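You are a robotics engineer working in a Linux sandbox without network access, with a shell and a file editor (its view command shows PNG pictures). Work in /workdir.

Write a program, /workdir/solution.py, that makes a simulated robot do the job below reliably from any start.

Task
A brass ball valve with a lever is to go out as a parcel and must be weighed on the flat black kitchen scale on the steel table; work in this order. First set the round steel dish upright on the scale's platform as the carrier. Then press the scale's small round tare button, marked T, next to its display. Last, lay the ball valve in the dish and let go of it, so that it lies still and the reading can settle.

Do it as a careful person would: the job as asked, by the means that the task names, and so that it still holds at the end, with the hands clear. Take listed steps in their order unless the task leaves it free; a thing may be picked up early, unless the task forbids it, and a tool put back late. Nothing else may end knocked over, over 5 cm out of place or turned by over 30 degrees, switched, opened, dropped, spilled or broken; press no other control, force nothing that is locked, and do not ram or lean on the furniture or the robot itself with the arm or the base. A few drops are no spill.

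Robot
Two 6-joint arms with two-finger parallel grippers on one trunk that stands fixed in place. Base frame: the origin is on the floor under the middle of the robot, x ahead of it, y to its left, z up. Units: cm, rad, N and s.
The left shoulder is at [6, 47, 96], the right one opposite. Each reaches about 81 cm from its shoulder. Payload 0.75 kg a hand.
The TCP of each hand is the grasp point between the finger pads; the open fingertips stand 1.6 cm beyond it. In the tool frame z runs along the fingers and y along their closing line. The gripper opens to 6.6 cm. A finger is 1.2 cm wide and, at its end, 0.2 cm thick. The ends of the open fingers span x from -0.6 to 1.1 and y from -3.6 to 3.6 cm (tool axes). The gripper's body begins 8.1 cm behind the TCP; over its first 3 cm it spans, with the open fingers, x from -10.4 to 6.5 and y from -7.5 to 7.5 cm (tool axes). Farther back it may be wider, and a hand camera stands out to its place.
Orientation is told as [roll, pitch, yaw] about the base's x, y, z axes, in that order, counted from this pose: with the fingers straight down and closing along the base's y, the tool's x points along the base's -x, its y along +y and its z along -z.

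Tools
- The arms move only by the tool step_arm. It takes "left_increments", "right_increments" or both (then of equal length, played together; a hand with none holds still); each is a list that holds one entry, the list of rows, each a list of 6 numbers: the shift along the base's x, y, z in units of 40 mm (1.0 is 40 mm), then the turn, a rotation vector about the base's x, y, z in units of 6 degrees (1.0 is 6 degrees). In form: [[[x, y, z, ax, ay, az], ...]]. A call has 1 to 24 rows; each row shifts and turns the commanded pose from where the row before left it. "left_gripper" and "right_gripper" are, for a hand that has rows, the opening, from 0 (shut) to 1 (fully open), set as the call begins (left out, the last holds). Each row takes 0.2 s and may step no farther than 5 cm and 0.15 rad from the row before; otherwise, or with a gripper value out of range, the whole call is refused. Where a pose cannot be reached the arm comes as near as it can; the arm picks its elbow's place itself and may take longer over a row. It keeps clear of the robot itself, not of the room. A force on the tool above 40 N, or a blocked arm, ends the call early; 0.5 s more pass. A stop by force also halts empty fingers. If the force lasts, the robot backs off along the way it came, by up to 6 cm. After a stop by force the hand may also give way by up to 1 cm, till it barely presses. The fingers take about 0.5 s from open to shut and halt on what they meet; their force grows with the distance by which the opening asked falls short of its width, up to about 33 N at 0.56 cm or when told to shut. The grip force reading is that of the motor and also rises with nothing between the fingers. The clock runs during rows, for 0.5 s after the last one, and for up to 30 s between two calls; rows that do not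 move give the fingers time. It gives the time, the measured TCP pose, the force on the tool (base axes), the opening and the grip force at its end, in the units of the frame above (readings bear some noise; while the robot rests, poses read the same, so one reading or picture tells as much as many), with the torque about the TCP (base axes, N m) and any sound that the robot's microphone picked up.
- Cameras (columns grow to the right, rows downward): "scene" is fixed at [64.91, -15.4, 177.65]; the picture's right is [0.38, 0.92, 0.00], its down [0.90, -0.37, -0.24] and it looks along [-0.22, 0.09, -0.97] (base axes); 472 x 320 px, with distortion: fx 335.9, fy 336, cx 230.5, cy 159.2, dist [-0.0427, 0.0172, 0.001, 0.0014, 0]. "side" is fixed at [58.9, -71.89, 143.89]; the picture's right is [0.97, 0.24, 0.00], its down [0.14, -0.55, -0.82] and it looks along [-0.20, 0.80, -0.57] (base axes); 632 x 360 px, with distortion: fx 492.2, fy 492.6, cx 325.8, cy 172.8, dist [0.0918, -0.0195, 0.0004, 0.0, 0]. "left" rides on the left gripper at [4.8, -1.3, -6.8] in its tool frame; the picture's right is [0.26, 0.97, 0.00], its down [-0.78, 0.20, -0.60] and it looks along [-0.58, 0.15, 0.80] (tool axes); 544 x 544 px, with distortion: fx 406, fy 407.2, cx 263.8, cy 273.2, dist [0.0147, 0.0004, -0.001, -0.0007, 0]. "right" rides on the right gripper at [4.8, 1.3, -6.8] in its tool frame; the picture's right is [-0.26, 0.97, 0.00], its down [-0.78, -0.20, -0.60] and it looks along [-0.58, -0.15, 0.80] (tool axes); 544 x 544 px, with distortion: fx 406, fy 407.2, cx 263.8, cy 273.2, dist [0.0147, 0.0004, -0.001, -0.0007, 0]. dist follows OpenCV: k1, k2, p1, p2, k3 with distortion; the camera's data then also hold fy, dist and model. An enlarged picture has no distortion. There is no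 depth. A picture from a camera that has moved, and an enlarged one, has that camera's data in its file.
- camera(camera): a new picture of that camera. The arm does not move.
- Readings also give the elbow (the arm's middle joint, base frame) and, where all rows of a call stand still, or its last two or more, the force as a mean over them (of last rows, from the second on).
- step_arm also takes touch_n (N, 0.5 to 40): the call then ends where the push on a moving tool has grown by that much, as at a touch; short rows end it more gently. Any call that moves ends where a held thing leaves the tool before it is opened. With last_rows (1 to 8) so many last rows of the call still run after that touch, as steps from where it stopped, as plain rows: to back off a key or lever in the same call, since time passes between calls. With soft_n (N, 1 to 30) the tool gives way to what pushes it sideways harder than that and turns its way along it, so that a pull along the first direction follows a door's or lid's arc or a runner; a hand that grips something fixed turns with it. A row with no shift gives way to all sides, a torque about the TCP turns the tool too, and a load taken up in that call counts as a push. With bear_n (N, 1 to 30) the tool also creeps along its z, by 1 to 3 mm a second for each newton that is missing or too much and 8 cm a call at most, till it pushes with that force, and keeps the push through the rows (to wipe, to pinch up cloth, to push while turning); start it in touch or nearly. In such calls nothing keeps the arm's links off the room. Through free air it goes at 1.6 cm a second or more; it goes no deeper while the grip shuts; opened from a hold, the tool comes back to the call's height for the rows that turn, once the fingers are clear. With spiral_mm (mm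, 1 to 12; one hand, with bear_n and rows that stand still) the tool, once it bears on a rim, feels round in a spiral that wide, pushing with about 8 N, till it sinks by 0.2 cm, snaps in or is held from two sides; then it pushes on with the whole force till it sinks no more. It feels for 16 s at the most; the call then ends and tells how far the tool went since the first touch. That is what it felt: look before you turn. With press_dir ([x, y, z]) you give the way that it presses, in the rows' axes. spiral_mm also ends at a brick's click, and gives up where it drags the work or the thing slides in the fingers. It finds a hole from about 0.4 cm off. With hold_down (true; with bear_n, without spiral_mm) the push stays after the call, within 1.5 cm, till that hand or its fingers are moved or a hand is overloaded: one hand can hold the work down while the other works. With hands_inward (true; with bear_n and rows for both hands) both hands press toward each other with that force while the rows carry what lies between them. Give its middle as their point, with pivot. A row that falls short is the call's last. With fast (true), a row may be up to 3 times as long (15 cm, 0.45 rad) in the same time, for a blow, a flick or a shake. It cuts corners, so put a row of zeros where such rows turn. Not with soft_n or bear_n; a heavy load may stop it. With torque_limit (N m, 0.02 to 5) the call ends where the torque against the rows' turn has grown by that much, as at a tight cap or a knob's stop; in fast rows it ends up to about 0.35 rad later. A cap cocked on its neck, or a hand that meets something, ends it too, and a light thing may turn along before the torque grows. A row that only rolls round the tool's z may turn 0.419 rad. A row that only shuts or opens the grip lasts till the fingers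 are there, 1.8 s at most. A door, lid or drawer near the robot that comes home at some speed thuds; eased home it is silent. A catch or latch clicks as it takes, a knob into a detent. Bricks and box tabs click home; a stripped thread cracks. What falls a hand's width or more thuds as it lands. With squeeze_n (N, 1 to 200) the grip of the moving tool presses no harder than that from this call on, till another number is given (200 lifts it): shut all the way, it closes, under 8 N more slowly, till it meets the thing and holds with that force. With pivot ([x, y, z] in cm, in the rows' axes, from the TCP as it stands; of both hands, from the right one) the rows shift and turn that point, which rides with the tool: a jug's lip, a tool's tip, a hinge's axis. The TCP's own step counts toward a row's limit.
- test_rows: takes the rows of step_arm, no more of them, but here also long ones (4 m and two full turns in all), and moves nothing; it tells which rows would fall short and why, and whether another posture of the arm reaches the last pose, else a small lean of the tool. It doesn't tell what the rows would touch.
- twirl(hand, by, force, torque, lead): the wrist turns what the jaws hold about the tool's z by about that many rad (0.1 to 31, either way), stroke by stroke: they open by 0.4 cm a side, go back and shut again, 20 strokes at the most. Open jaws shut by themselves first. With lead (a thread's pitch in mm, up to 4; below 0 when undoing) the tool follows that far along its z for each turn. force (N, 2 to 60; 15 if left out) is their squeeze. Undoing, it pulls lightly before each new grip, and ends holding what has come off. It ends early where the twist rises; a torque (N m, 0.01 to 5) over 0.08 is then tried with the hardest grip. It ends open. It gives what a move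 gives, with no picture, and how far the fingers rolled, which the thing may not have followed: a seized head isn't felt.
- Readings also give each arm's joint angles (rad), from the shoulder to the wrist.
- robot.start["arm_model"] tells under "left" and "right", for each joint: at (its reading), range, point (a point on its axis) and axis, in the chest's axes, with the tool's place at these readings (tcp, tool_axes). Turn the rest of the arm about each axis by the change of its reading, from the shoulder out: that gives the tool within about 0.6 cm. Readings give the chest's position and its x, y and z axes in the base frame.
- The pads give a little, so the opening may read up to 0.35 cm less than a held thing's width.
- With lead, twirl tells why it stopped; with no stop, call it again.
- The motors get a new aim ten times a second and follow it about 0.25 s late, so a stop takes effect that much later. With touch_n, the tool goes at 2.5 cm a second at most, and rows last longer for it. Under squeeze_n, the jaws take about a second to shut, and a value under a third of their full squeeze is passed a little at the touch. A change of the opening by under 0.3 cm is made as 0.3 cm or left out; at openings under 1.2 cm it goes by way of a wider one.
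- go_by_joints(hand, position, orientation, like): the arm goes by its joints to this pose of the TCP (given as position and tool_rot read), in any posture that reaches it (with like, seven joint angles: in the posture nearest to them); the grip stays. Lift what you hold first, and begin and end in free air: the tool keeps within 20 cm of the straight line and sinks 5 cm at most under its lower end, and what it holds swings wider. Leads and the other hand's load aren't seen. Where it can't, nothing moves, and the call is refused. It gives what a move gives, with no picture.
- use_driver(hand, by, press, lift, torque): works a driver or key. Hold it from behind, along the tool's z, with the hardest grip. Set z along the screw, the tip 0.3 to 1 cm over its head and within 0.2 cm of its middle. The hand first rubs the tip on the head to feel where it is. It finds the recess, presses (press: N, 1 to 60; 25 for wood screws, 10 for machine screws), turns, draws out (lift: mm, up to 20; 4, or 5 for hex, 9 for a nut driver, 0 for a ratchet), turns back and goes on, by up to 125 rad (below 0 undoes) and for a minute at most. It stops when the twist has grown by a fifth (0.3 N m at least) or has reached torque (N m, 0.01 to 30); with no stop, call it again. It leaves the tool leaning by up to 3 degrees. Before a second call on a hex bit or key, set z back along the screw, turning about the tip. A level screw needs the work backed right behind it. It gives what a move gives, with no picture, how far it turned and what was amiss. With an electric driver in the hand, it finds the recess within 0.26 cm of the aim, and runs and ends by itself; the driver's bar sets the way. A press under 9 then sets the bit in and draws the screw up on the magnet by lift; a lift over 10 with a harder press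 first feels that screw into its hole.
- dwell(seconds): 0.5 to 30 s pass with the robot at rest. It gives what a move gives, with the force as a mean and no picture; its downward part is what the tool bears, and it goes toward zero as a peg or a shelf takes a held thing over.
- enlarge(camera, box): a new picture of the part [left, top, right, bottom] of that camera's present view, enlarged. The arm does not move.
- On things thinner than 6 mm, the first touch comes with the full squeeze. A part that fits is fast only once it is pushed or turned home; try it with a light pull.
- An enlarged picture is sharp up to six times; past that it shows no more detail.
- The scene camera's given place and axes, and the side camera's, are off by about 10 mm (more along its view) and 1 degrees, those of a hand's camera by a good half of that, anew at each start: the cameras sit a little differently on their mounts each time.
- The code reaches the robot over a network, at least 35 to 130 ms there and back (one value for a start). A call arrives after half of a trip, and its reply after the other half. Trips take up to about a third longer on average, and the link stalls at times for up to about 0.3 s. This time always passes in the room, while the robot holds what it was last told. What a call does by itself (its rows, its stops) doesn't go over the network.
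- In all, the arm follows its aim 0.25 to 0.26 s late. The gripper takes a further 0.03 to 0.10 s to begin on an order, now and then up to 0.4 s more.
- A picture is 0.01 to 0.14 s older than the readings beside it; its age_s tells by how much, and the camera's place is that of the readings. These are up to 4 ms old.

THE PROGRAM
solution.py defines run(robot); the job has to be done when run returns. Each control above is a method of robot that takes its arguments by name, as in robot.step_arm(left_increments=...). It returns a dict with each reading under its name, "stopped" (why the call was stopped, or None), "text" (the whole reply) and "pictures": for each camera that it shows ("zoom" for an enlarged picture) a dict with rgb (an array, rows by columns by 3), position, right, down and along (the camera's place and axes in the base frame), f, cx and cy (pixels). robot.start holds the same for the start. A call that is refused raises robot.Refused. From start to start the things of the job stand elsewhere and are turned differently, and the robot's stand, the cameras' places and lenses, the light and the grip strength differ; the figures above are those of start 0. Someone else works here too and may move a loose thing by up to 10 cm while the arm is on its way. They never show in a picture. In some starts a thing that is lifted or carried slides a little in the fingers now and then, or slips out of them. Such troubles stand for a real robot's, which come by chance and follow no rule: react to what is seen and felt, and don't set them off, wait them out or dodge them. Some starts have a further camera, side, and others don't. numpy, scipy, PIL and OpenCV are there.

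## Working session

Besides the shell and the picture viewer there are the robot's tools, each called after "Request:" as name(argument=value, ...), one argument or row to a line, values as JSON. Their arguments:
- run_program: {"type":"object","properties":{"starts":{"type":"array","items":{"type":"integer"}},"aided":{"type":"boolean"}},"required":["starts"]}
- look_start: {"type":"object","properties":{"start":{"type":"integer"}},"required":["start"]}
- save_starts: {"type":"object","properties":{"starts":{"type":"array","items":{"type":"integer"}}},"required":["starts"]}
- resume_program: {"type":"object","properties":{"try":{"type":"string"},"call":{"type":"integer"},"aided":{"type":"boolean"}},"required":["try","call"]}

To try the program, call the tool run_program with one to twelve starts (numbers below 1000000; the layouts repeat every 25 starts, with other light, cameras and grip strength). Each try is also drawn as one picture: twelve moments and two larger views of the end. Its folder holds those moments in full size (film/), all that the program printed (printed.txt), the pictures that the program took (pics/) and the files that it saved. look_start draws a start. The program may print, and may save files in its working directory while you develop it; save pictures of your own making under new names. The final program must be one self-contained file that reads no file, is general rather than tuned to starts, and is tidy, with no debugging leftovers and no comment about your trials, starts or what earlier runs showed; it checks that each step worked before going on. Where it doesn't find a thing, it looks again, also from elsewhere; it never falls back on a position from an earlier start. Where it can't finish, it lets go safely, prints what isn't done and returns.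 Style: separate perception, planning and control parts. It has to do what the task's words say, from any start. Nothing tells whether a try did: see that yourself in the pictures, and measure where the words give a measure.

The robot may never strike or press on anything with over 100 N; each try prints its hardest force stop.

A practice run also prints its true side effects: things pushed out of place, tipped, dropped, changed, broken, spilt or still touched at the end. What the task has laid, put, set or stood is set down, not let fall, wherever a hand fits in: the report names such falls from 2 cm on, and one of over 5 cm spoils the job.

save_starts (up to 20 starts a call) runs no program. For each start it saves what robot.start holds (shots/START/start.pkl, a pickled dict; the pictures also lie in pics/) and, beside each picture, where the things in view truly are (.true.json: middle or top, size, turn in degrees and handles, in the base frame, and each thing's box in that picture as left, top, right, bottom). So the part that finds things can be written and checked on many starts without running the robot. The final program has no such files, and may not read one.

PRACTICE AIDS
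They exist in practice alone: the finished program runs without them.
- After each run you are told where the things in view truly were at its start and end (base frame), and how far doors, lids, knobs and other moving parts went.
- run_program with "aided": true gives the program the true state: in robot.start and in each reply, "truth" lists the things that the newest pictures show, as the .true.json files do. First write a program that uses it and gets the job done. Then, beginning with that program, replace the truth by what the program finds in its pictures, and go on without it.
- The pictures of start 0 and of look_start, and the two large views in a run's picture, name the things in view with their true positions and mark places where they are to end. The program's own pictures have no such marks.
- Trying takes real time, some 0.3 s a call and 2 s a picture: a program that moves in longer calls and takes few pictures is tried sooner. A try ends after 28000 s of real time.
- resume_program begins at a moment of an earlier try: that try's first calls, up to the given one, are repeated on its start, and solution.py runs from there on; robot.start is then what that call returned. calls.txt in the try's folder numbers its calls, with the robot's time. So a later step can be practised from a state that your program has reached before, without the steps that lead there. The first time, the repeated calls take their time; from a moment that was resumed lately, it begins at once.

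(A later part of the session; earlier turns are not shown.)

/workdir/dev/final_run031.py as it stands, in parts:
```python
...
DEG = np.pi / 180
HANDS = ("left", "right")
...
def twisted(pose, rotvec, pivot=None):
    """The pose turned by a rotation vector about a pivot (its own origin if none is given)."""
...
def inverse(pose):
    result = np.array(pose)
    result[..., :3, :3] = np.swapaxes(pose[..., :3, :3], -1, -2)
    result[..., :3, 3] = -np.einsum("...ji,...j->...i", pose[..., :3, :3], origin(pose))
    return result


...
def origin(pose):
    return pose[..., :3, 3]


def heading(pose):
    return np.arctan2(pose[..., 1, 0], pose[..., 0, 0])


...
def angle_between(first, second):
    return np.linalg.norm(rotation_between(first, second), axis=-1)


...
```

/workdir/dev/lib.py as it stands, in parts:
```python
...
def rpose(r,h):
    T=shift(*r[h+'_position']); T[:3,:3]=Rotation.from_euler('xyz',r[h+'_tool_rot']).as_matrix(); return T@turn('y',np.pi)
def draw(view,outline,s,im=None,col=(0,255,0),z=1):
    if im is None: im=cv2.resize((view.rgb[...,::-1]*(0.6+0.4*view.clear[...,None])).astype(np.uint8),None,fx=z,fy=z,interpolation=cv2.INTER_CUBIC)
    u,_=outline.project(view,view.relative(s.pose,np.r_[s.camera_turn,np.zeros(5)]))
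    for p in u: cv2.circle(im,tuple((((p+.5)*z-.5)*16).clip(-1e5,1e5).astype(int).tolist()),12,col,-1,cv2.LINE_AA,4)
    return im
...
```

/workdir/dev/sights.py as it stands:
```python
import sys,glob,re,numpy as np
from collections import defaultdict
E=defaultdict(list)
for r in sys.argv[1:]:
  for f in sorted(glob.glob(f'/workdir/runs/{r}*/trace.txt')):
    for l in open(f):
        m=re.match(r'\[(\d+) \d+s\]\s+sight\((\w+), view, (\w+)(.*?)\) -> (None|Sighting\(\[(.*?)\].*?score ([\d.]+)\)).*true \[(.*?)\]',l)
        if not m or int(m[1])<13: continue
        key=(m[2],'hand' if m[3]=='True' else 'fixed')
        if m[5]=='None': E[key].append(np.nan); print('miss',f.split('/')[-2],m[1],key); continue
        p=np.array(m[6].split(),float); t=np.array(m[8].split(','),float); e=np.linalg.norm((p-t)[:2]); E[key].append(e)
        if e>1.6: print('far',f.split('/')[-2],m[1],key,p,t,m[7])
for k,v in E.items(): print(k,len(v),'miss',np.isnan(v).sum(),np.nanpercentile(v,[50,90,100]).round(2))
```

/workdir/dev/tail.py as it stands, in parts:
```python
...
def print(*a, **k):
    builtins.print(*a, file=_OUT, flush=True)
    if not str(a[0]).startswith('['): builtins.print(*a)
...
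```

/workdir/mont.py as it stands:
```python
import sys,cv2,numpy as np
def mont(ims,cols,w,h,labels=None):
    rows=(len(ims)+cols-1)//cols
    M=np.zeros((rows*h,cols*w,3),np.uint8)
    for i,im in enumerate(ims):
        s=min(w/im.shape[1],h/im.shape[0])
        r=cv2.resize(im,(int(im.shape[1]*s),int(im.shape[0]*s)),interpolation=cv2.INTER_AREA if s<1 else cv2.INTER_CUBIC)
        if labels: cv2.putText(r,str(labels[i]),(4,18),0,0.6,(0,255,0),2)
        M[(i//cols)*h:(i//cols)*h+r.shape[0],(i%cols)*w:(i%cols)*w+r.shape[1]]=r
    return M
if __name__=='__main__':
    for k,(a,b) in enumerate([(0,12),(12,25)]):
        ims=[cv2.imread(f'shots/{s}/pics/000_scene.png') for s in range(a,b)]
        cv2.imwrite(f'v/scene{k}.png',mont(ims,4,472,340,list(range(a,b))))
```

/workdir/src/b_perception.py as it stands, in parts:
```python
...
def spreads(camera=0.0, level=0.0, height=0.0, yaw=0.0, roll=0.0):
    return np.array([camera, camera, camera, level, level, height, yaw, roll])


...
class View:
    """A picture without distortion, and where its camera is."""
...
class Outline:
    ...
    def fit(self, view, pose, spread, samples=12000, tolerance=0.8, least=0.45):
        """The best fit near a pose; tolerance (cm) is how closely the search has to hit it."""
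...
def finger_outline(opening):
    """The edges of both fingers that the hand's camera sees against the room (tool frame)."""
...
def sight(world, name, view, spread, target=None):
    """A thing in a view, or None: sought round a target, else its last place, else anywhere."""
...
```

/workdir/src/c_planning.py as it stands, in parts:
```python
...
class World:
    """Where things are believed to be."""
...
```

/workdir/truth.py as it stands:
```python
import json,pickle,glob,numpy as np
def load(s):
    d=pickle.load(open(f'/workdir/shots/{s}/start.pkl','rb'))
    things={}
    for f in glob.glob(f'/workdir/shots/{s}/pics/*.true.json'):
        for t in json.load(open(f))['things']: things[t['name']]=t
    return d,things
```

Request:
run_program(
  starts=[422,410,415,420,404],
  aided=true,
)

```text
start 422: the program ran to its end; ended at 249 s after 148 calls; force stops 0; side effects: none; picture: runs/036_start422/film.png
truly, at the start (base frame, cm): steel parts dish middle [39.7, -17.1, 87.1], turned -120.0 degrees; kitchen scale pan top [61.6, 8.0, 86.8], turned -90.0 degrees; kitchen scale tare button middle [51.2, 2.5, 86.9], slid to -0.0 (shut 0.0, open 0.2); ball valve middle [68.3, -10.3, 87.2], turned 0.0 degrees; kitchen scale middle [59.8, 8.0, 85.9], turned -90.0 degrees; stirring rod middle [50.0, -46.5, 85.3], turned 4.0 degrees
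truly, at the end (base frame, cm): steel parts dish middle [61.6, 7.7, 88.9], turned -79.0 degrees; kitchen scale pan top [61.6, 8.0, 86.8], turned -90.0 degrees; kitchen scale tare button middle [51.2, 2.5, 86.9], slid to -0.0 (shut 0.0, open 0.2); ball valve middle [62.5, 7.2, 90.4], turned -30.0 degrees; stirring rod middle [50.0, -46.5, 85.3], turned 4.0 degrees; safety goggles middle [44.0, -58.0, 88.7], turned -70.0 degrees
truly, parts that move: kitchen scale tare button slides from 0 (shut) to 2 (open) mm: -0 at the start, -0 to 2 on the way, -0 at the end; ball valve lever turns from 90 (shut) to 0 (open) degrees: 0 at the start, 0 to 0 on the way, 0 at the end
   !! heard 84 click
Done: the valve lies in the dish on the tared scale.
calls 148 clock 249.1 stops 0

start 410: the program ran to its end; ended at 194 s after 119 calls; force stops 0; side effects: none; picture: runs/036_start410/film.png
truly, at the start (base frame, cm): steel parts dish middle [44.1, 0.9, 87.1], turned -97.0 degrees; kitchen scale pan top [58.8, 21.7, 86.8], turned -90.0 degrees; kitchen scale tare button middle [48.4, 16.2, 86.9], slid to -0.0 (shut 0.0, open 0.2); ball valve middle [53.2, -12.4, 87.2], turned 29.0 degrees; ball valve lever middle [54.5, -11.7, 89.8], turned to 0.0 degrees (shut 90.0, open 0.0); kitchen scale middle [57.0, 21.7, 85.9], turned -90.0 degrees
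truly, at the end (base frame, cm): steel parts dish middle [58.8, 21.7, 88.9], turned -75.0 degrees; kitchen scale pan top [58.8, 21.7, 86.8], turned -90.0 degrees; kitchen scale tare button middle [48.4, 16.2, 86.9], slid to -0.0 (shut 0.0, open 0.2); ball valve middle [59.0, 21.2, 90.4], turned 18.0 degrees; safety goggles middle [49.0, -53.0, 88.7], turned -70.0 degrees; ball valve lever middle [60.4, 21.7, 93.0], turned to 0.0 degrees (shut 90.0, open 0.0); stirring rod middle [55.0, -41.5, 85.3], turned 4.0 degrees; kitchen scale middle [57.0, 21.7, 85.9], turned -90.0 degrees
truly, parts that move: kitchen scale tare button slides from 0 (shut) to 2 (open) mm: -0 at the start, -0 to 2 on the way, -0 at the end; ball valve lever turns from 90 (shut) to 0 (open) degrees: 0 at the start, 0 to 0 on the way, 0 at the end
   !! heard 53 click
Done: the valve lies in the dish on the tared scale.
calls 119 clock 193.8 stops 0

start 415: the program ran to its end; ended at 243 s after 144 calls; force stops 0; side effects: none; picture: runs/036_start415/film.png
truly, at the start (base frame, cm): steel parts dish middle [40.9, -13.1, 87.1], turned -108.0 degrees; kitchen scale pan top [53.8, 16.0, 86.8], turned -90.0 degrees; kitchen scale tare button middle [43.4, 10.5, 86.9], slid to -0.0 (shut 0.0, open 0.2); ball valve middle [74.1, -15.7, 87.2], turned 42.0 degrees; kitchen scale middle [52.0, 16.0, 85.9], turned -90.0 degrees; stirring rod middle [50.0, -41.5, 85.3], turned 4.0 degrees; safety goggles middle [44.0, -53.0, 88.7], turned -70.0 degrees; washing-up liquid middle [72.0, -28.0, 96.2], turned -90.0 degrees
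truly, at the end (base frame, cm): steel parts dish middle [54.3, 16.8, 88.9], turned -88.0 degrees; kitchen scale pan top [53.8, 16.0, 86.8], turned -90.0 degrees; kitchen scale tare button middle [43.4, 10.5, 86.9], slid to -0.0 (shut 0.0, open 0.2); ball valve middle [55.6, 16.9, 90.4], turned 20.0 degrees; safety goggles middle [44.0, -53.0, 88.7], turned -70.0 degrees; stirring rod middle [50.0, -41.5, 85.3], turned 4.0 degrees; ball valve lever middle [57.0, 17.4, 93.0], turned to 0.0 degrees (shut 90.0, open 0.0); kitchen scale middle [52.0, 16.0, 85.9], turned -90.0 degrees; lab beaker middle [59.8, -55.0, 89.7], turned 0.0 degrees
truly, parts that move: kitchen scale tare button slides from 0 (shut) to 2 (open) mm: -0 at the start, -0 to 2 on the way, -0 at the end; ball valve lever turns from 90 (shut) to 0 (open) degrees: 0 at the start, 0 to 0 on the way, 0 at the end
   !! heard 82 click
Done: the valve lies in the dish on the tared scale.
calls 144 clock 242.5 stops 0

start 420: the program ran to its end; ended at 154 s after 96 calls; force stops 0; side effects: none; picture: runs/036_start420/film.png
truly, at the start (base frame, cm): steel parts dish middle [49.2, -5.0, 87.1], turned -159.0 degrees; kitchen scale pan top [53.8, 27.4, 86.8], turned -90.0 degrees; kitchen scale tare button middle [43.4, 21.9, 86.9], slid to -0.0 (shut 0.0, open 0.2); ball valve middle [64.0, 8.9, 87.2], turned 2.0 degrees; copper elbow middle [46.0, -70.0, 86.2], turned -160.0 degrees; safety goggles middle [44.0, -48.0, 88.7], turned -70.0 degrees; hose clip middle [62.0, -62.0, 85.6], turned 70.0 degrees; lab beaker middle [59.8, -50.0, 89.7], turned 0.0 degrees; stirring rod middle [50.0, -36.5, 85.3], turned 4.0 degrees; washer middle [60.9, -89.1, 85.5], turned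 0.0 degrees; washer middle [63.9, -86.2, 85.5], turned 0.0 degrees; parts bin middle [66.0, -86.0, 91.2], turned -90.0 degrees; fluxed brass coupling middle [70.0, -56.0, 86.4], turned 15.0 degrees; kitchen scale middle [52.0, 27.4, 85.9], turned -90.0 degrees; washer middle [64.0, -89.0, 85.5], turned 0.0 degrees; washer middle [67.0, -89.0, 85.5], turned 0.0 degrees
truly, at the end (base frame, cm): steel parts dish middle [53.7, 27.2, 88.9], turned -131.0 degrees; kitchen scale pan top [53.8, 27.4, 86.8], turned -90.0 degrees; kitchen scale tare button middle [43.4, 21.9, 86.9], slid to -0.0 (shut 0.0, open 0.2); ball valve middle [54.7, 27.6, 90.4], turned 19.0 degrees; safety goggles middle [44.0, -48.0, 88.7], turned -70.0 degrees; ball valve lever middle [56.1, 28.1, 93.0], turned to 0.0 degrees (shut 90.0, open 0.0); stirring rod middle [50.0, -36.5, 85.3], turned 4.0 degrees; kitchen scale middle [52.0, 27.4, 85.9], turned -90.0 degrees; lab beaker middle [59.8, -50.0, 89.7], turned 0.0 degrees
truly, parts that move: kitchen scale tare button slides from 0 (shut) to 2 (open) mm: -0 at the start, -0 to 2 on the way, -0 at the end; ball valve lever turns from 90 (shut) to 0 (open) degrees: 0 at the start, 0 to 0 on the way, 0 at the end
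   !! heard 56 click
Done: the valve lies in the dish on the tared scale.
calls 96 clock 153.6 stops 0

start 404: the program ran to its end; ended at 250 s after 150 calls; force stops 0; side effects: none; picture: runs/036_start404/film.png
truly, at the start (base frame, cm): steel parts dish middle [41.6, -22.7, 87.1], turned -38.0 degrees; kitchen scale pan top [53.8, 11.2, 86.8], turned -90.0 degrees; kitchen scale tare button middle [43.4, 5.7, 86.9], slid to -0.0 (shut 0.0, open 0.2); ball valve middle [58.4, -30.0, 87.2], turned -1.0 degrees; safety goggles middle [44.0, -48.0, 88.7], turned -70.0 degrees; kitchen scale middle [52.0, 11.2, 85.9], turned -90.0 degrees; stirring rod middle [50.0, -36.5, 85.3], turned 4.0 degrees; ball valve lever middle [59.9, -30.0, 89.8], turned to 0.0 degrees (shut 90.0, open 0.0); lab beaker middle [59.8, -50.0, 89.7], turned 0.0 degrees; washing-up liquid middle [72.0, -32.8, 96.2], turned -90.0 degrees
truly, at the end (base frame, cm): steel parts dish middle [54.2, 11.7, 88.9], turned 2.0 degrees; kitchen scale pan top [53.8, 11.2, 86.8], turned -90.0 degrees; kitchen scale tare button middle [43.4, 5.7, 86.9], slid to -0.0 (shut 0.0, open 0.2); ball valve middle [55.3, 11.2, 90.4], turned -6.0 degrees; safety goggles middle [44.0, -48.0, 88.7], turned -70.0 degrees; stirring rod middle [50.0, -36.5, 85.3], turned 4.0 degrees; ball valve lever middle [56.8, 11.1, 93.0], turned to 0.0 degrees (shut 90.0, open 0.0); kitchen scale middle [52.0, 11.2, 85.9], turned -90.0 degrees; lab beaker middle [59.8, -50.0, 89.7], turned 0.0 degrees
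truly, parts that move: kitchen scale tare button slides from 0 (shut) to 2 (open) mm: -0 at the start, -0 to 2 on the way, -0 at the end; ball valve lever turns from 90 (shut) to 0 (open) degrees: 0 at the start, 0 to 0 on the way, 0 at the end
   !! heard 81 click
Done: the valve lies in the dish on the tared scale.
calls 150 clock 249.9 stops 0
```

```bash
cd /workdir; python dev/sights.py 036; for r in runs/0{19,20,21,28,31}_*; do ls $r/pics | grep -c side.png; done | tr '\n' ' '
```

```text
miss 036_start404 145 ('scale', 'fixed')
miss 036_start420 15 ('dish', 'fixed')
('scale', 'fixed') 37 miss 1 [0.44 0.74 0.84]
('dish', 'fixed') 27 miss 1 [0.32 0.66 0.72]
('valve', 'fixed') 27 miss 0 [0.52 0.7  0.75]
('dish', 'hand') 9 miss 0 [0.51 0.87 1.52]
('scale', 'hand') 6 miss 0 [0.44 0.78 0.85]
('valve', 'hand') 9 miss 0 [0.62 1.03 1.12]
4 2 2 2 2 2 3 2 2 2 2 2 2 2 2 2 2 2 2 2 2 2 2 2 2 4 2 2 3 2 2 2 2 2 2 2 2 2 2 2 2 2 5 6 3 7 3 2 3 2 2 2 2 2 2 2 3 2 41 2 
```

Request:
save_starts(
  starts=[600,601,602,603,604,605,606,607,608,609,610,611,612,613,614,615,616,617,618,619],
)

```text
shots/600: start.pkl, pics/000_scene.true.json, pics/000_right.true.json, pics/000_left.true.json, pics/000_side.true.json
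shots/601: start.pkl, pics/000_scene.true.json, pics/000_right.true.json, pics/000_left.true.json, pics/000_side.true.json
shots/602: start.pkl, pics/000_scene.true.json, pics/000_right.true.json, pics/000_left.true.json, pics/000_side.true.json
shots/603: start.pkl, pics/000_scene.true.json, pics/000_right.true.json, pics/000_left.true.json, pics/000_side.true.json
shots/604: start.pkl, pics/000_scene.true.json, pics/000_right.true.json, pics/000_left.true.json, pics/000_side.true.json
shots/605: start.pkl, pics/000_scene.true.json, pics/000_right.true.json, pics/000_left.true.json, pics/000_side.true.json
shots/606: start.pkl, pics/000_scene.true.json, pics/000_right.true.json, pics/000_left.true.json, pics/000_side.true.json
shots/607: start.pkl, pics/000_scene.true.json, pics/000_right.true.json, pics/000_left.true.json, pics/000_side.true.json
shots/608: start.pkl, pics/000_scene.true.json, pics/000_right.true.json, pics/000_left.true.json, pics/000_side.true.json
shots/609: start.pkl, pics/000_scene.true.json, pics/000_right.true.json, pics/000_left.true.json, pics/000_side.true.json
shots/610: start.pkl, pics/000_scene.true.json, pics/000_right.true.json, pics/000_left.true.json, pics/000_side.true.json
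shots/611: start.pkl, pics/000_scene.true.json, pics/000_right.true.json, pics/000_left.true.json, pics/000_side.true.json
shots/612: start.pkl, pics/000_scene.true.json, pics/000_right.true.json, pics/000_left.true.json, pics/000_side.true.json
shots/613: start.pkl, pics/000_scene.true.json, pics/000_right.true.json, pics/000_left.true.json, pics/000_side.true.json
shots/614: start.pkl, pics/000_scene.true.json, pics/000_right.true.json, pics/000_left.true.json, pics/000_side.true.json
shots/615: start.pkl, pics/000_scene.true.json, pics/000_right.true.json, pics/000_left.true.json, pics/000_side.true.json
shots/616: start.pkl, pics/000_scene.true.json, pics/000_right.true.json, pics/000_left.true.json, pics/000_side.true.json
shots/617: start.pkl, pics/000_scene.true.json, pics/000_right.true.json, pics/000_left.true.json, pics/000_side.true.json
shots/618: start.pkl, pics/000_scene.true.json, pics/000_right.true.json, pics/000_left.true.json, pics/000_side.true.json
shots/619: start.pkl, pics/000_scene.true.json, pics/000_right.true.json, pics/000_left.true.json, pics/000_side.true.json
```

Request:
save_starts(
  starts=[620,621,622,623,624,625,626,627,628,629,630,631,632,633,634,635,636,637,638,639],
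)

```text
shots/620: start.pkl, pics/000_scene.true.json, pics/000_right.true.json, pics/000_left.true.json, pics/000_side.true.json
shots/621: start.pkl, pics/000_scene.true.json, pics/000_right.true.json, pics/000_left.true.json, pics/000_side.true.json
shots/622: start.pkl, pics/000_scene.true.json, pics/000_right.true.json, pics/000_left.true.json, pics/000_side.true.json
shots/623: start.pkl, pics/000_scene.true.json, pics/000_right.true.json, pics/000_left.true.json, pics/000_side.true.json
shots/624: start.pkl, pics/000_scene.true.json, pics/000_right.true.json, pics/000_left.true.json, pics/000_side.true.json
shots/625: start.pkl, pics/000_scene.true.json, pics/000_right.true.json, pics/000_left.true.json, pics/000_side.true.json
shots/626: start.pkl, pics/000_scene.true.json, pics/000_right.true.json, pics/000_left.true.json, pics/000_side.true.json
shots/627: start.pkl, pics/000_scene.true.json, pics/000_right.true.json, pics/000_left.true.json, pics/000_side.true.json
shots/628: start.pkl, pics/000_scene.true.json, pics/000_right.true.json, pics/000_left.true.json, pics/000_side.true.json
shots/629: start.pkl, pics/000_scene.true.json, pics/000_right.true.json, pics/000_left.true.json, pics/000_side.true.json
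shots/630: start.pkl, pics/000_scene.true.json, pics/000_right.true.json, pics/000_left.true.json, pics/000_side.true.json
shots/631: start.pkl, pics/000_scene.true.json, pics/000_right.true.json, pics/000_left.true.json, pics/000_side.true.json
shots/632: start.pkl, pics/000_scene.true.json, pics/000_right.true.json, pics/000_left.true.json, pics/000_side.true.json
shots/633: start.pkl, pics/000_scene.true.json, pics/000_right.true.json, pics/000_left.true.json, pics/000_side.true.json
shots/634: start.pkl, pics/000_scene.true.json, pics/000_right.true.json, pics/000_left.true.json, pics/000_side.true.json
shots/635: start.pkl, pics/000_scene.true.json, pics/000_right.true.json, pics/000_left.true.json, pics/000_side.true.json
shots/636: start.pkl, pics/000_scene.true.json, pics/000_right.true.json, pics/000_left.true.json, pics/000_side.true.json
shots/637: start.pkl, pics/000_scene.true.json, pics/000_right.true.json, pics/000_left.true.json, pics/000_side.true.json
shots/638: start.pkl, pics/000_scene.true.json, pics/000_right.true.json, pics/000_left.true.json, pics/000_side.true.json
shots/639: start.pkl, pics/000_scene.true.json, pics/000_right.true.json, pics/000_left.true.json, pics/000_side.true.json
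```

Request:
save_starts(
  starts=[640,641,642,643,644,645,646,647,648,649,650,651,652,653,654,655,656,657,658,659],
)

```text
shots/640: start.pkl, pics/000_scene.true.json, pics/000_right.true.json, pics/000_left.true.json, pics/000_side.true.json
shots/641: start.pkl, pics/000_scene.true.json, pics/000_right.true.json, pics/000_left.true.json, pics/000_side.true.json
shots/642: start.pkl, pics/000_scene.true.json, pics/000_right.true.json, pics/000_left.true.json, pics/000_side.true.json
shots/643: start.pkl, pics/000_scene.true.json, pics/000_right.true.json, pics/000_left.true.json, pics/000_side.true.json
shots/644: start.pkl, pics/000_scene.true.json, pics/000_right.true.json, pics/000_left.true.json, pics/000_side.true.json
shots/645: start.pkl, pics/000_scene.true.json, pics/000_right.true.json, pics/000_left.true.json, pics/000_side.true.json
shots/646: start.pkl, pics/000_scene.true.json, pics/000_right.true.json, pics/000_left.true.json, pics/000_side.true.json
shots/647: start.pkl, pics/000_scene.true.json, pics/000_right.true.json, pics/000_left.true.json, pics/000_side.true.json
shots/648: start.pkl, pics/000_scene.true.json, pics/000_right.true.json, pics/000_left.true.json, pics/000_side.true.json
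shots/649: start.pkl, pics/000_scene.true.json, pics/000_right.true.json, pics/000_left.true.json, pics/000_side.true.json
shots/650: start.pkl, pics/000_scene.true.json, pics/000_right.true.json, pics/000_left.true.json, pics/000_side.true.json
shots/651: start.pkl, pics/000_scene.true.json, pics/000_right.true.json, pics/000_left.true.json, pics/000_side.true.json
shots/652: start.pkl, pics/000_scene.true.json, pics/000_right.true.json, pics/000_left.true.json, pics/000_side.true.json
shots/653: start.pkl, pics/000_scene.true.json, pics/000_right.true.json, pics/000_left.true.json, pics/000_side.true.json
shots/654: start.pkl, pics/000_scene.true.json, pics/000_right.true.json, pics/000_left.true.json, pics/000_side.true.json
shots/655: start.pkl, pics/000_scene.true.json, pics/000_right.true.json, pics/000_left.true.json, pics/000_side.true.json
shots/656: start.pkl, pics/000_scene.true.json, pics/000_right.true.json, pics/000_left.true.json, pics/000_side.true.json
shots/657: start.pkl, pics/000_scene.true.json, pics/000_right.true.json, pics/000_left.true.json, pics/000_side.true.json
shots/658: start.pkl, pics/000_scene.true.json, pics/000_right.true.json, pics/000_left.true.json, pics/000_side.true.json
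shots/659: start.pkl, pics/000_scene.true.json, pics/000_right.true.json, pics/000_left.true.json, pics/000_side.true.json
```

Request:
save_starts(
  starts=[660,661,662,663,664,665,666,667,668,669,670,671,672,673,674,675,676,677,678,679],
)

```text
shots/660: start.pkl, pics/000_scene.true.json, pics/000_right.true.json, pics/000_left.true.json, pics/000_side.true.json
shots/661: start.pkl, pics/000_scene.true.json, pics/000_right.true.json, pics/000_left.true.json, pics/000_side.true.json
shots/662: start.pkl, pics/000_scene.true.json, pics/000_right.true.json, pics/000_left.true.json, pics/000_side.true.json
shots/663: start.pkl, pics/000_scene.true.json, pics/000_right.true.json, pics/000_left.true.json, pics/000_side.true.json
shots/664: start.pkl, pics/000_scene.true.json, pics/000_right.true.json, pics/000_left.true.json, pics/000_side.true.json
shots/665: start.pkl, pics/000_scene.true.json, pics/000_right.true.json, pics/000_left.true.json, pics/000_side.true.json
shots/666: start.pkl, pics/000_scene.true.json, pics/000_right.true.json, pics/000_left.true.json, pics/000_side.true.json
shots/667: start.pkl, pics/000_scene.true.json, pics/000_right.true.json, pics/000_left.true.json, pics/000_side.true.json
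shots/668: start.pkl, pics/000_scene.true.json, pics/000_right.true.json, pics/000_left.true.json, pics/000_side.true.json
shots/669: start.pkl, pics/000_scene.true.json, pics/000_right.true.json, pics/000_left.true.json, pics/000_side.true.json
shots/670: start.pkl, pics/000_scene.true.json, pics/000_right.true.json, pics/000_left.true.json, pics/000_side.true.json
shots/671: start.pkl, pics/000_scene.true.json, pics/000_right.true.json, pics/000_left.true.json, pics/000_side.true.json
shots/672: start.pkl, pics/000_scene.true.json, pics/000_right.true.json, pics/000_left.true.json, pics/000_side.true.json
shots/673: start.pkl, pics/000_scene.true.json, pics/000_right.true.json, pics/000_left.true.json, pics/000_side.true.json
shots/674: start.pkl, pics/000_scene.true.json, pics/000_right.true.json, pics/000_left.true.json, pics/000_side.true.json
shots/675: start.pkl, pics/000_scene.true.json, pics/000_right.true.json, pics/000_left.true.json, pics/000_side.true.json
shots/676: start.pkl, pics/000_scene.true.json, pics/000_right.true.json, pics/000_left.true.json, pics/000_side.true.json
shots/677: start.pkl, pics/000_scene.true.json, pics/000_right.true.json, pics/000_left.true.json, pics/000_side.true.json
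shots/678: start.pkl, pics/000_scene.true.json, pics/000_right.true.json, pics/000_left.true.json, pics/000_side.true.json
shots/679: start.pkl, pics/000_scene.true.json, pics/000_right.true.json, pics/000_left.true.json, pics/000_side.true.json
```

```bash
cd /workdir; cat > dev/t_survey.py <<'E'
import os; os.environ['OMP_NUM_THREADS']=os.environ['OPENBLAS_NUM_THREADS']='1'
exec(open('/workdir/dev/lib.py').read())
from multiprocessing import Pool
N={'valve': 'ball valve', 'dish': 'steel parts dish', 'scale': 'kitchen scale'}
def case(s):
    d,T=load(s); out=[]; mins=[]
    for cam in ('scene','side'):
        if cam not in d['pictures']: out.append((cam,'absent')); continue
        v=View(d['pictures'][cam]); w=World()
        for n in ('scale','dish','valve'):
            f=sight(w,n,v,spreads(camera=0,height=.5))
            if not f: out.append((cam,n,'miss')); continue
            setattr(w,n,f.pose)
            if N[n] not in T: out.append((cam,n,'notruth',origin(f.pose))); continue
            e=np.linalg.norm(origin(f.pose)[:2]-T[N[n]]['centre'][:2])
            if e>(6 if cam=='scene' else 8) or n=='scale' and abs(heading(f.pose))>.2: out.append((cam,n,'WRONG',origin(f.pose),'%.2f'%f.score))
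    for h in HANDS:
        f=finger_outline(d[h+'_gripper_width']).fit(View(d['pictures'][h]),rpose(d,h),spreads(.4*DEG,.6,.6),6000,.3)
        if f.score<.78: out.append((h,'fingers %.2f'%f.score))
    return s,out
if __name__=='__main__':
    with Pool(2) as P:
        for s,out in P.imap(case,range(int(sys.argv[1]),int(sys.argv[2]))):
            if out: print(s,'; '.join(' '.join(map(str,o)) for o in out),flush=True)
E
time python dev/t_survey.py 600 680
```

```text
602 side scale miss
603 side scale miss
607 scene scale miss
610 scene valve miss
617 scene valve miss
618 scene scale miss
622 side scale miss
627 scene valve miss
628 side scale miss
633 scene valve miss
642 scene valve miss
643 scene dish miss
644 side scale miss
645 side scale miss
649 side valve miss
651 side valve miss
654 scene dish miss
658 scene valve miss
661 scene scale miss
662 scene valve miss
663 scene valve miss; side scale miss
667 scene valve miss
674 side valve miss
676 side valve miss
679 side valve miss; right fingers 0.41
real	6m14.367s
user	12m2.655s
sys	0m10.937s
```

```bash
cd /workdir; python - <<'E'
exec(open('/workdir/dev/lib.py').read())
d,T=load(679); ims=[]
for h in HANDS:
    v=View(d['pictures'][h]); o=finger_outline(d[h+'_gripper_width'])
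    for sp,n in ((spreads(.4*DEG,.6,.6),6000),(spreads(.4*DEG,.6,.6),30000),(spreads(.6*DEG,.9,.9),30000)):
        f=o.fit(v,rpose(d,h),sp,n,.3); print(h,n,'%.2f'%f.score,origin(f.pose)-origin(rpose(d,h)),f.camera_turn/DEG)
        if n==6000: ims.append(cv2.resize(draw(v,o,f),(480,480)))
row=[cv2.resize(np.ascontiguousarray(load(s)[0]['pictures']['scene']['rgb'][...,::-1]),(320,217)) for s in (607,618,661)]
cv2.imwrite('v/p.png',np.vstack([np.hstack(ims),np.hstack(row)]))
E
```

```text
left 6000 0.98 [-0.24 -0.1   0.13] [0.55 0.   0.11]
left 30000 0.98 [-0.24 -0.1   0.13] [0.55 0.   0.11]
left 30000 0.98 [-0.25 -0.09  0.13] [0.59 0.02 0.13]
right 6000 0.41 [-0.02  0.25 -0.24] [-0.39 -0.1  -0.18]
right 30000 0.48 [ 0.28  0.46 -2.32] [-0.35 -0.09 -0.32]
right 30000 0.98 [-1.26 -0.29  2.07] [-0.17 -0.24  0.36]
```

View /workdir/v/p.png

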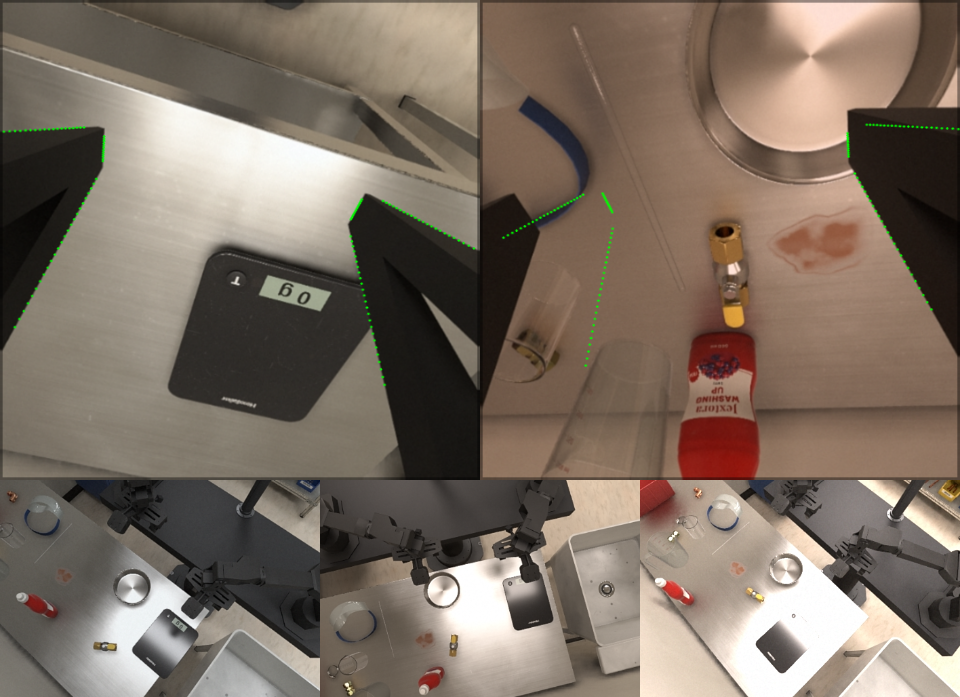

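```bash
cd /workdir; cat > dev/t_mount.py <<'E'
import os; os.environ['OMP_NUM_THREADS']=os.environ['OPENBLAS_NUM_THREADS']='1'
exec(open('/workdir/dev/lib.py').read())
from multiprocessing import Pool
def case(s):
    d,T=load(s); out=[]
    for h in HANDS:
        v=View(d['pictures'][h]); o=finger_outline(d[h+'_gripper_width']); P=rpose(d,h); row=[]
        for sp,n in ((spreads(.4*DEG,.6,.6),6000),(spreads(.6*DEG,1.,1.),30000),(spreads(.8*DEG,1.5,1.5),80000)):
            t=time.process_time(); f=o.fit(v,P,sp,n,.3)
            M=inverse(f.pose)@twisted(v.pose,f.camera_turn); M0=inverse(P)@v.pose
            row.append((f.score,*(origin(M)-origin(M0)),angle_between(M,M0)/DEG,time.process_time()-t))
        out.append((s,h,np.array(row)))
    return out
if __name__=='__main__':
    with Pool(2) as P: R=sum(P.map(case,sorted(map(int,os.listdir('/workdir/shots')))),[])
    pickle.dump(R,open('/workdir/v/mount.pkl','wb'))
    A=np.array([r[2] for r in R]); best=A[np.arange(len(A)),A[:,:,0].argmax(1)]
    print('n',len(A),'time',A[:,:,5].mean(0),'best score pct',np.percentile(best[:,0],[0,1,5,50]))
    print('std',best[:,1:4].std(0),'mean',best[:,1:4].mean(0),'max',abs(best[:,1:5]).max(0),'norm pct',np.percentile(np.linalg.norm(best[:,1:4],axis=1),[50,90,97,99,100]))
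    for (s,h,a),b in zip(R,best):
        if a[:,0].min()<.8 or np.ptp(a[:,1:4],axis=0).max()>.25 or np.linalg.norm(b[1:4])>1.4: print(s,h,a[:,0],'best',b[1:5],'spread %.2f'%np.ptp(a[:,1:4],axis=0).max())
E
time python dev/t_mount.py
```

```text
n 240 time [0.22 0.43 0.94] best score pct [0.92 0.94 0.96 0.99]
std [0.46 0.35 0.59] mean [ 0.07  0.02 -0.04] max [1.3  0.99 2.06 1.3 ] norm pct [0.65 1.28 1.51 1.9  2.44]
3 right [0.98 0.98 0.98] best [-0.68  0.    1.34  1.09] spread 0.00
11 right [0.99 0.99 0.99] best [-1.04  0.36  0.88  1.11] spread 0.00
15 left [0.98 0.98 0.98] best [-1.24  0.54  1.22  0.58] spread 0.01
610 right [0.99 0.99 0.99] best [-0.32 -0.79  1.39  0.48] spread 0.00
612 left [0.99 0.99 0.99] best [ 1.19  0.32 -0.88  0.36] spread 0.01
615 right [0.99 0.99 0.99] best [ 1.03  0.21 -1.05  0.83] spread 0.01
619 left [0.95 0.95 0.95] best [ 0.39  0.75 -1.53  0.36] spread 0.00
619 right [0.99 0.99 0.99] best [ 0.71  0.32 -1.22  0.35] spread 0.01
621 left [0.98 0.98 0.98] best [ 0.42  0.31 -1.35  0.22] spread 0.01
621 right [0.97 0.97 0.97] best [ 0.99  0.29 -1.17  0.53] spread 0.01
624 left [0.99 0.99 0.99] best [-0.02  0.68  1.27  0.87] spread 0.02
646 left [0.8  0.92 0.81] best [ 0.53 -0.45 -1.26  0.64] spread 0.61
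660 left [0.99 0.99 0.99] best [ 0.54 -0.49 -1.21  0.23] spread 0.00
668 right [0.98 0.98 0.98] best [-1.15 -0.85  1.32  1.03] spread 0.01
672 left [0.97 0.97 0.97] best [ 1.3  -0.71 -1.38  0.34] spread 0.01
679 right [0.41 0.98 0.98] best [-1.28  0.3   2.06  0.47] spread 2.30
real	3m16.628s
user	6m1.576s
sys	0m25.099s
```

```bash
cd /workdir; ls; ls src dev; wc -l src/*.py
```

```text
build.py
dev
mont.py
pics
runs
shots
solution.py
src
src_run009
src_run012
src_run016
src_run017
src_run019
src_run028
src_run031
start0
tab.py
truth.py
v
dev:
a1.py
a2.py
a3.py
a4.py
a5.py
a6.py
a7.py
base.py
base2.py
calls.py
cam.py
displays.py
e1.py
e2.py
e3.py
e4.py
e5.py
ed.py
final_run017.py
final_run019.py
final_run028.py
final_run031.py
fit.py
fric.py
fric2.py
j2.py
joints.py
kin.py
lib.py
pics.py
sights.py
sum.sh
t2.py
t3.py
t_304.py
t_blind.py
t_dish.py
t_disp.py
t_disp2.py
t_disp3.py
t_droop.py
t_far.py
t_far2.py
t_far3.py
t_far4.py
t_fd.py
t_follow.py
t_fv.py
t_held.py
t_hover.py
t_mc.py
t_mount.py
t_near.py
t_plan.py
t_r233.py
t_route.py
t_sc.py
t_side.py
t_slide.py
t_survey.py
t_v.py
tail.py
tr.sh
x_blind.py
x_hover.py
x_lean.py
x_neg.py
x_nofixed.py
x_short.py
x_sideonly.py
x_slip.py

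src:
a_common.py
b_perception.py
c_planning.py
d_control.py
e_job.py
  146 src/a_common.py
  616 src/b_perception.py
  545 src/c_planning.py
  163 src/d_control.py
  311 src/e_job.py
 1781 total
```

```bash
cd /workdir; cat src/a_common.py; cat dev/ed.py; cat build.py
```

```text
"""Weigh the ball valve: dish on the scale, tare, valve in the dish.

The parts are perception (models fitted to pictures), planning (grips, places and routes within
reach and clear of things), control (moves that allow for the soft joints) and the job itself.
Lengths are in cm, angles in rad, and poses are 4 x 4 matrices in the base frame.
"""
import contextlib
import copy
import functools
import itertools
from dataclasses import dataclass, replace

import cv2
import numpy as np
from scipy.spatial.transform import Rotation

DEG = np.pi / 180
HANDS = ("left", "right")

# Sizes of the things. The scale's x runs from its display to its far end, and its pose lies on
# its top. The dish's pose lies under its floor. The valve's pose lies on its bore, x toward the
# lever's grip and z along the stem.
TABLE_HEIGHT = 85.0
SCALE_HALF = (11.0, 8.5)
SCALE_HEIGHT, SCALE_CORNER = 1.8, 2.0
PAN = (1.8, 0.0, 0.0)
DISPLAY = (-8.6, 0.0, 0.0)
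DISPLAY_HALF = (1.2, 3.0)
BUTTON = (-8.6, -5.5, 0.3)
DISH_FOOT, DISH_RIM, DISH_HEIGHT = 4.1, 7.4, 4.1
DISH_FLOOR, DISH_FLOOR_HEIGHT = 6.3, 1.25
DISH_DEPTH = DISH_HEIGHT - DISH_FLOOR_HEIGHT
VALVE_HALF, VALVE_RADIUS, VALVE_FLAT, VALVE_BORE_HEIGHT = 4.25, 1.7, 1.32, 1.75
VALVE_DRAG_RADIUS = 2.1  # how far from its middle the table's friction acts on it
BOTTLE_HALF, BOTTLE_HEIGHT = (3.9, 2.5), 22.5
FULL_OPENING, NARROW_OPENING = 6.6, 5.0
STRAY = 17.0  # how far from its last place a thing is sought that has been moved or has fallen


class Setback(Exception):
    """A step did not work; the job looks again and tries anew."""


# ======================================================================================= Geometry

def shift(x, y, z):
    """Translations; the arguments broadcast."""
    offset = np.stack(np.broadcast_arrays(x, y, z), -1)
    pose = np.tile(np.eye(4), offset.shape[:-1] + (1, 1))
    pose[..., :3, 3] = offset
    return pose


def turn(axis, angle):
    """Rotations about the axis "x", "y" or "z"."""
    i, j = {"x": (1, 2), "y": (2, 0), "z": (0, 1)}[axis]
    pose = np.tile(np.eye(4), np.shape(angle) + (1, 1))
    pose[..., i, i] = pose[..., j, j] = np.cos(angle)
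    pose[..., j, i] = np.sin(angle)
    pose[..., i, j] = -np.sin(angle)
    return pose


def twisted(pose, rotvec, pivot=None):
    """The pose turned by a rotation vector about a pivot (its own origin if none is given)."""
    rotvec = np.asarray(rotvec, float)
    matrix = Rotation.from_rotvec(rotvec.reshape(-1, 3)).as_matrix()
    matrix = matrix.reshape(rotvec.shape[:-1] + (3, 3))
    axes = matrix @ pose[..., :3, :3]
    result = np.broadcast_to(pose, axes.shape[:-2] + (4, 4)).copy()
    result[..., :3, :3] = axes
    if pivot is not None:
        result[..., :3, 3] = pivot + matrix @ (origin(pose) - pivot)
    return result


def inverse(pose):
    result = np.array(pose)
    result[..., :3, :3] = np.swapaxes(pose[..., :3, :3], -1, -2)
    result[..., :3, 3] = -np.einsum("...ji,...j->...i", pose[..., :3, :3], origin(pose))
    return result


def apply(pose, points):
    """Points given in a pose's frame, expressed in the frame that the pose is given in."""
    points = np.asarray(points, float)
    offset = origin(pose) if points.ndim == 1 else origin(pose)[..., None, :]
    return points @ np.swapaxes(pose[..., :3, :3], -1, -2) + offset


def origin(pose):
    return pose[..., :3, 3]


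def heading(pose):
    return np.arctan2(pose[..., 1, 0], pose[..., 0, 0])


def rotation_between(first, second):
    """The rotation vectors that take the first axes to the second."""
    matrix = second[..., :3, :3] @ np.swapaxes(first[..., :3, :3], -1, -2)
    vectors = Rotation.from_matrix(matrix.reshape(-1, 3, 3)).as_rotvec()
    return vectors.reshape(matrix.shape[:-1])


def angle_between(first, second):
    return np.linalg.norm(rotation_between(first, second), axis=-1)


def blend(first, second, share):
    """Poses on the straight way from the first to the second."""
    share = np.asarray(share, float)[..., None]
    result = twisted(first, share * rotation_between(first, second))
    result[..., :3, 3] += share * (origin(second) - origin(first))
    return result


def distance(first, second):
    """The level distance between two poses."""
    return np.linalg.norm((origin(first) - origin(second))[..., :2], axis=-1)


def level_frame(pose):
    return shift(*origin(pose)) @ turn("z", heading(pose))


def is_upright(pose):
    return pose[2, 2] > 0.8


def grid(*values):
    """Every combination of the values, one flat array for each."""
    return [axis.ravel() for axis in np.meshgrid(*values, indexing="ij")]


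def leaning(direction, lean, roll=0.0):
    """Tool axes with the fingers down, leaning toward a direction and rolled about themselves."""
    return turn("z", direction) @ turn("y", -np.asarray(lean)) @ turn("z", roll) @ turn("y", np.pi)


def finger_corners(opening, depths):
    """Corners of both fingers' sections at these depths behind their tips (tool frame)."""
    side, depth, front, outer = grid((-1, 1), depths, (0, 1), (0, 1))
    x = np.where(front, 0.968 + 0.207 * depth, -0.023 - 0.346 * depth)
    y = opening / 2 + np.where(outer, 0.203 + 0.417 * depth, 0.093 * depth)
    return np.stack([x, side * y, 1.567 - depth], -1).reshape(2, len(depths), 2, 2, 3)
A='/workdir/src/a_common.py'; B='/workdir/src/b_perception.py'; C='/workdir/src/c_planning.py'; D='/workdir/src/d_control.py'; E='/workdir/src/e_job.py'
def sub(path, old, new, count=1):
    s=open(path).read()
    assert s.count(old)>=1, (path, old)
    open(path,'w').write(s.replace(old,new) if count==0 else s.replace(old,new,count))
def between(path, first, last, new):
    s=open(path).read(); i=s.index(first); j=len(s) if last is None else s.index(last,i+1)
    open(path,'w').write(s[:i]+new+s[j:])
import glob,sys
src=''.join(open(f).read() for f in sorted(glob.glob('/workdir/src/*.py')))
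if 'final' not in sys.argv: src+=open('/workdir/dev/tail.py').read().replace('_EXTRA_',''.join(open(f).read() for f in sys.argv[1:]))
open('/workdir/solution.py','w').write(src)
compile(src,'solution.py','exec')
print('built',len(src.splitlines()),'lines', 'final' if 'final' in sys.argv else 'dev', sys.argv[1:])
```

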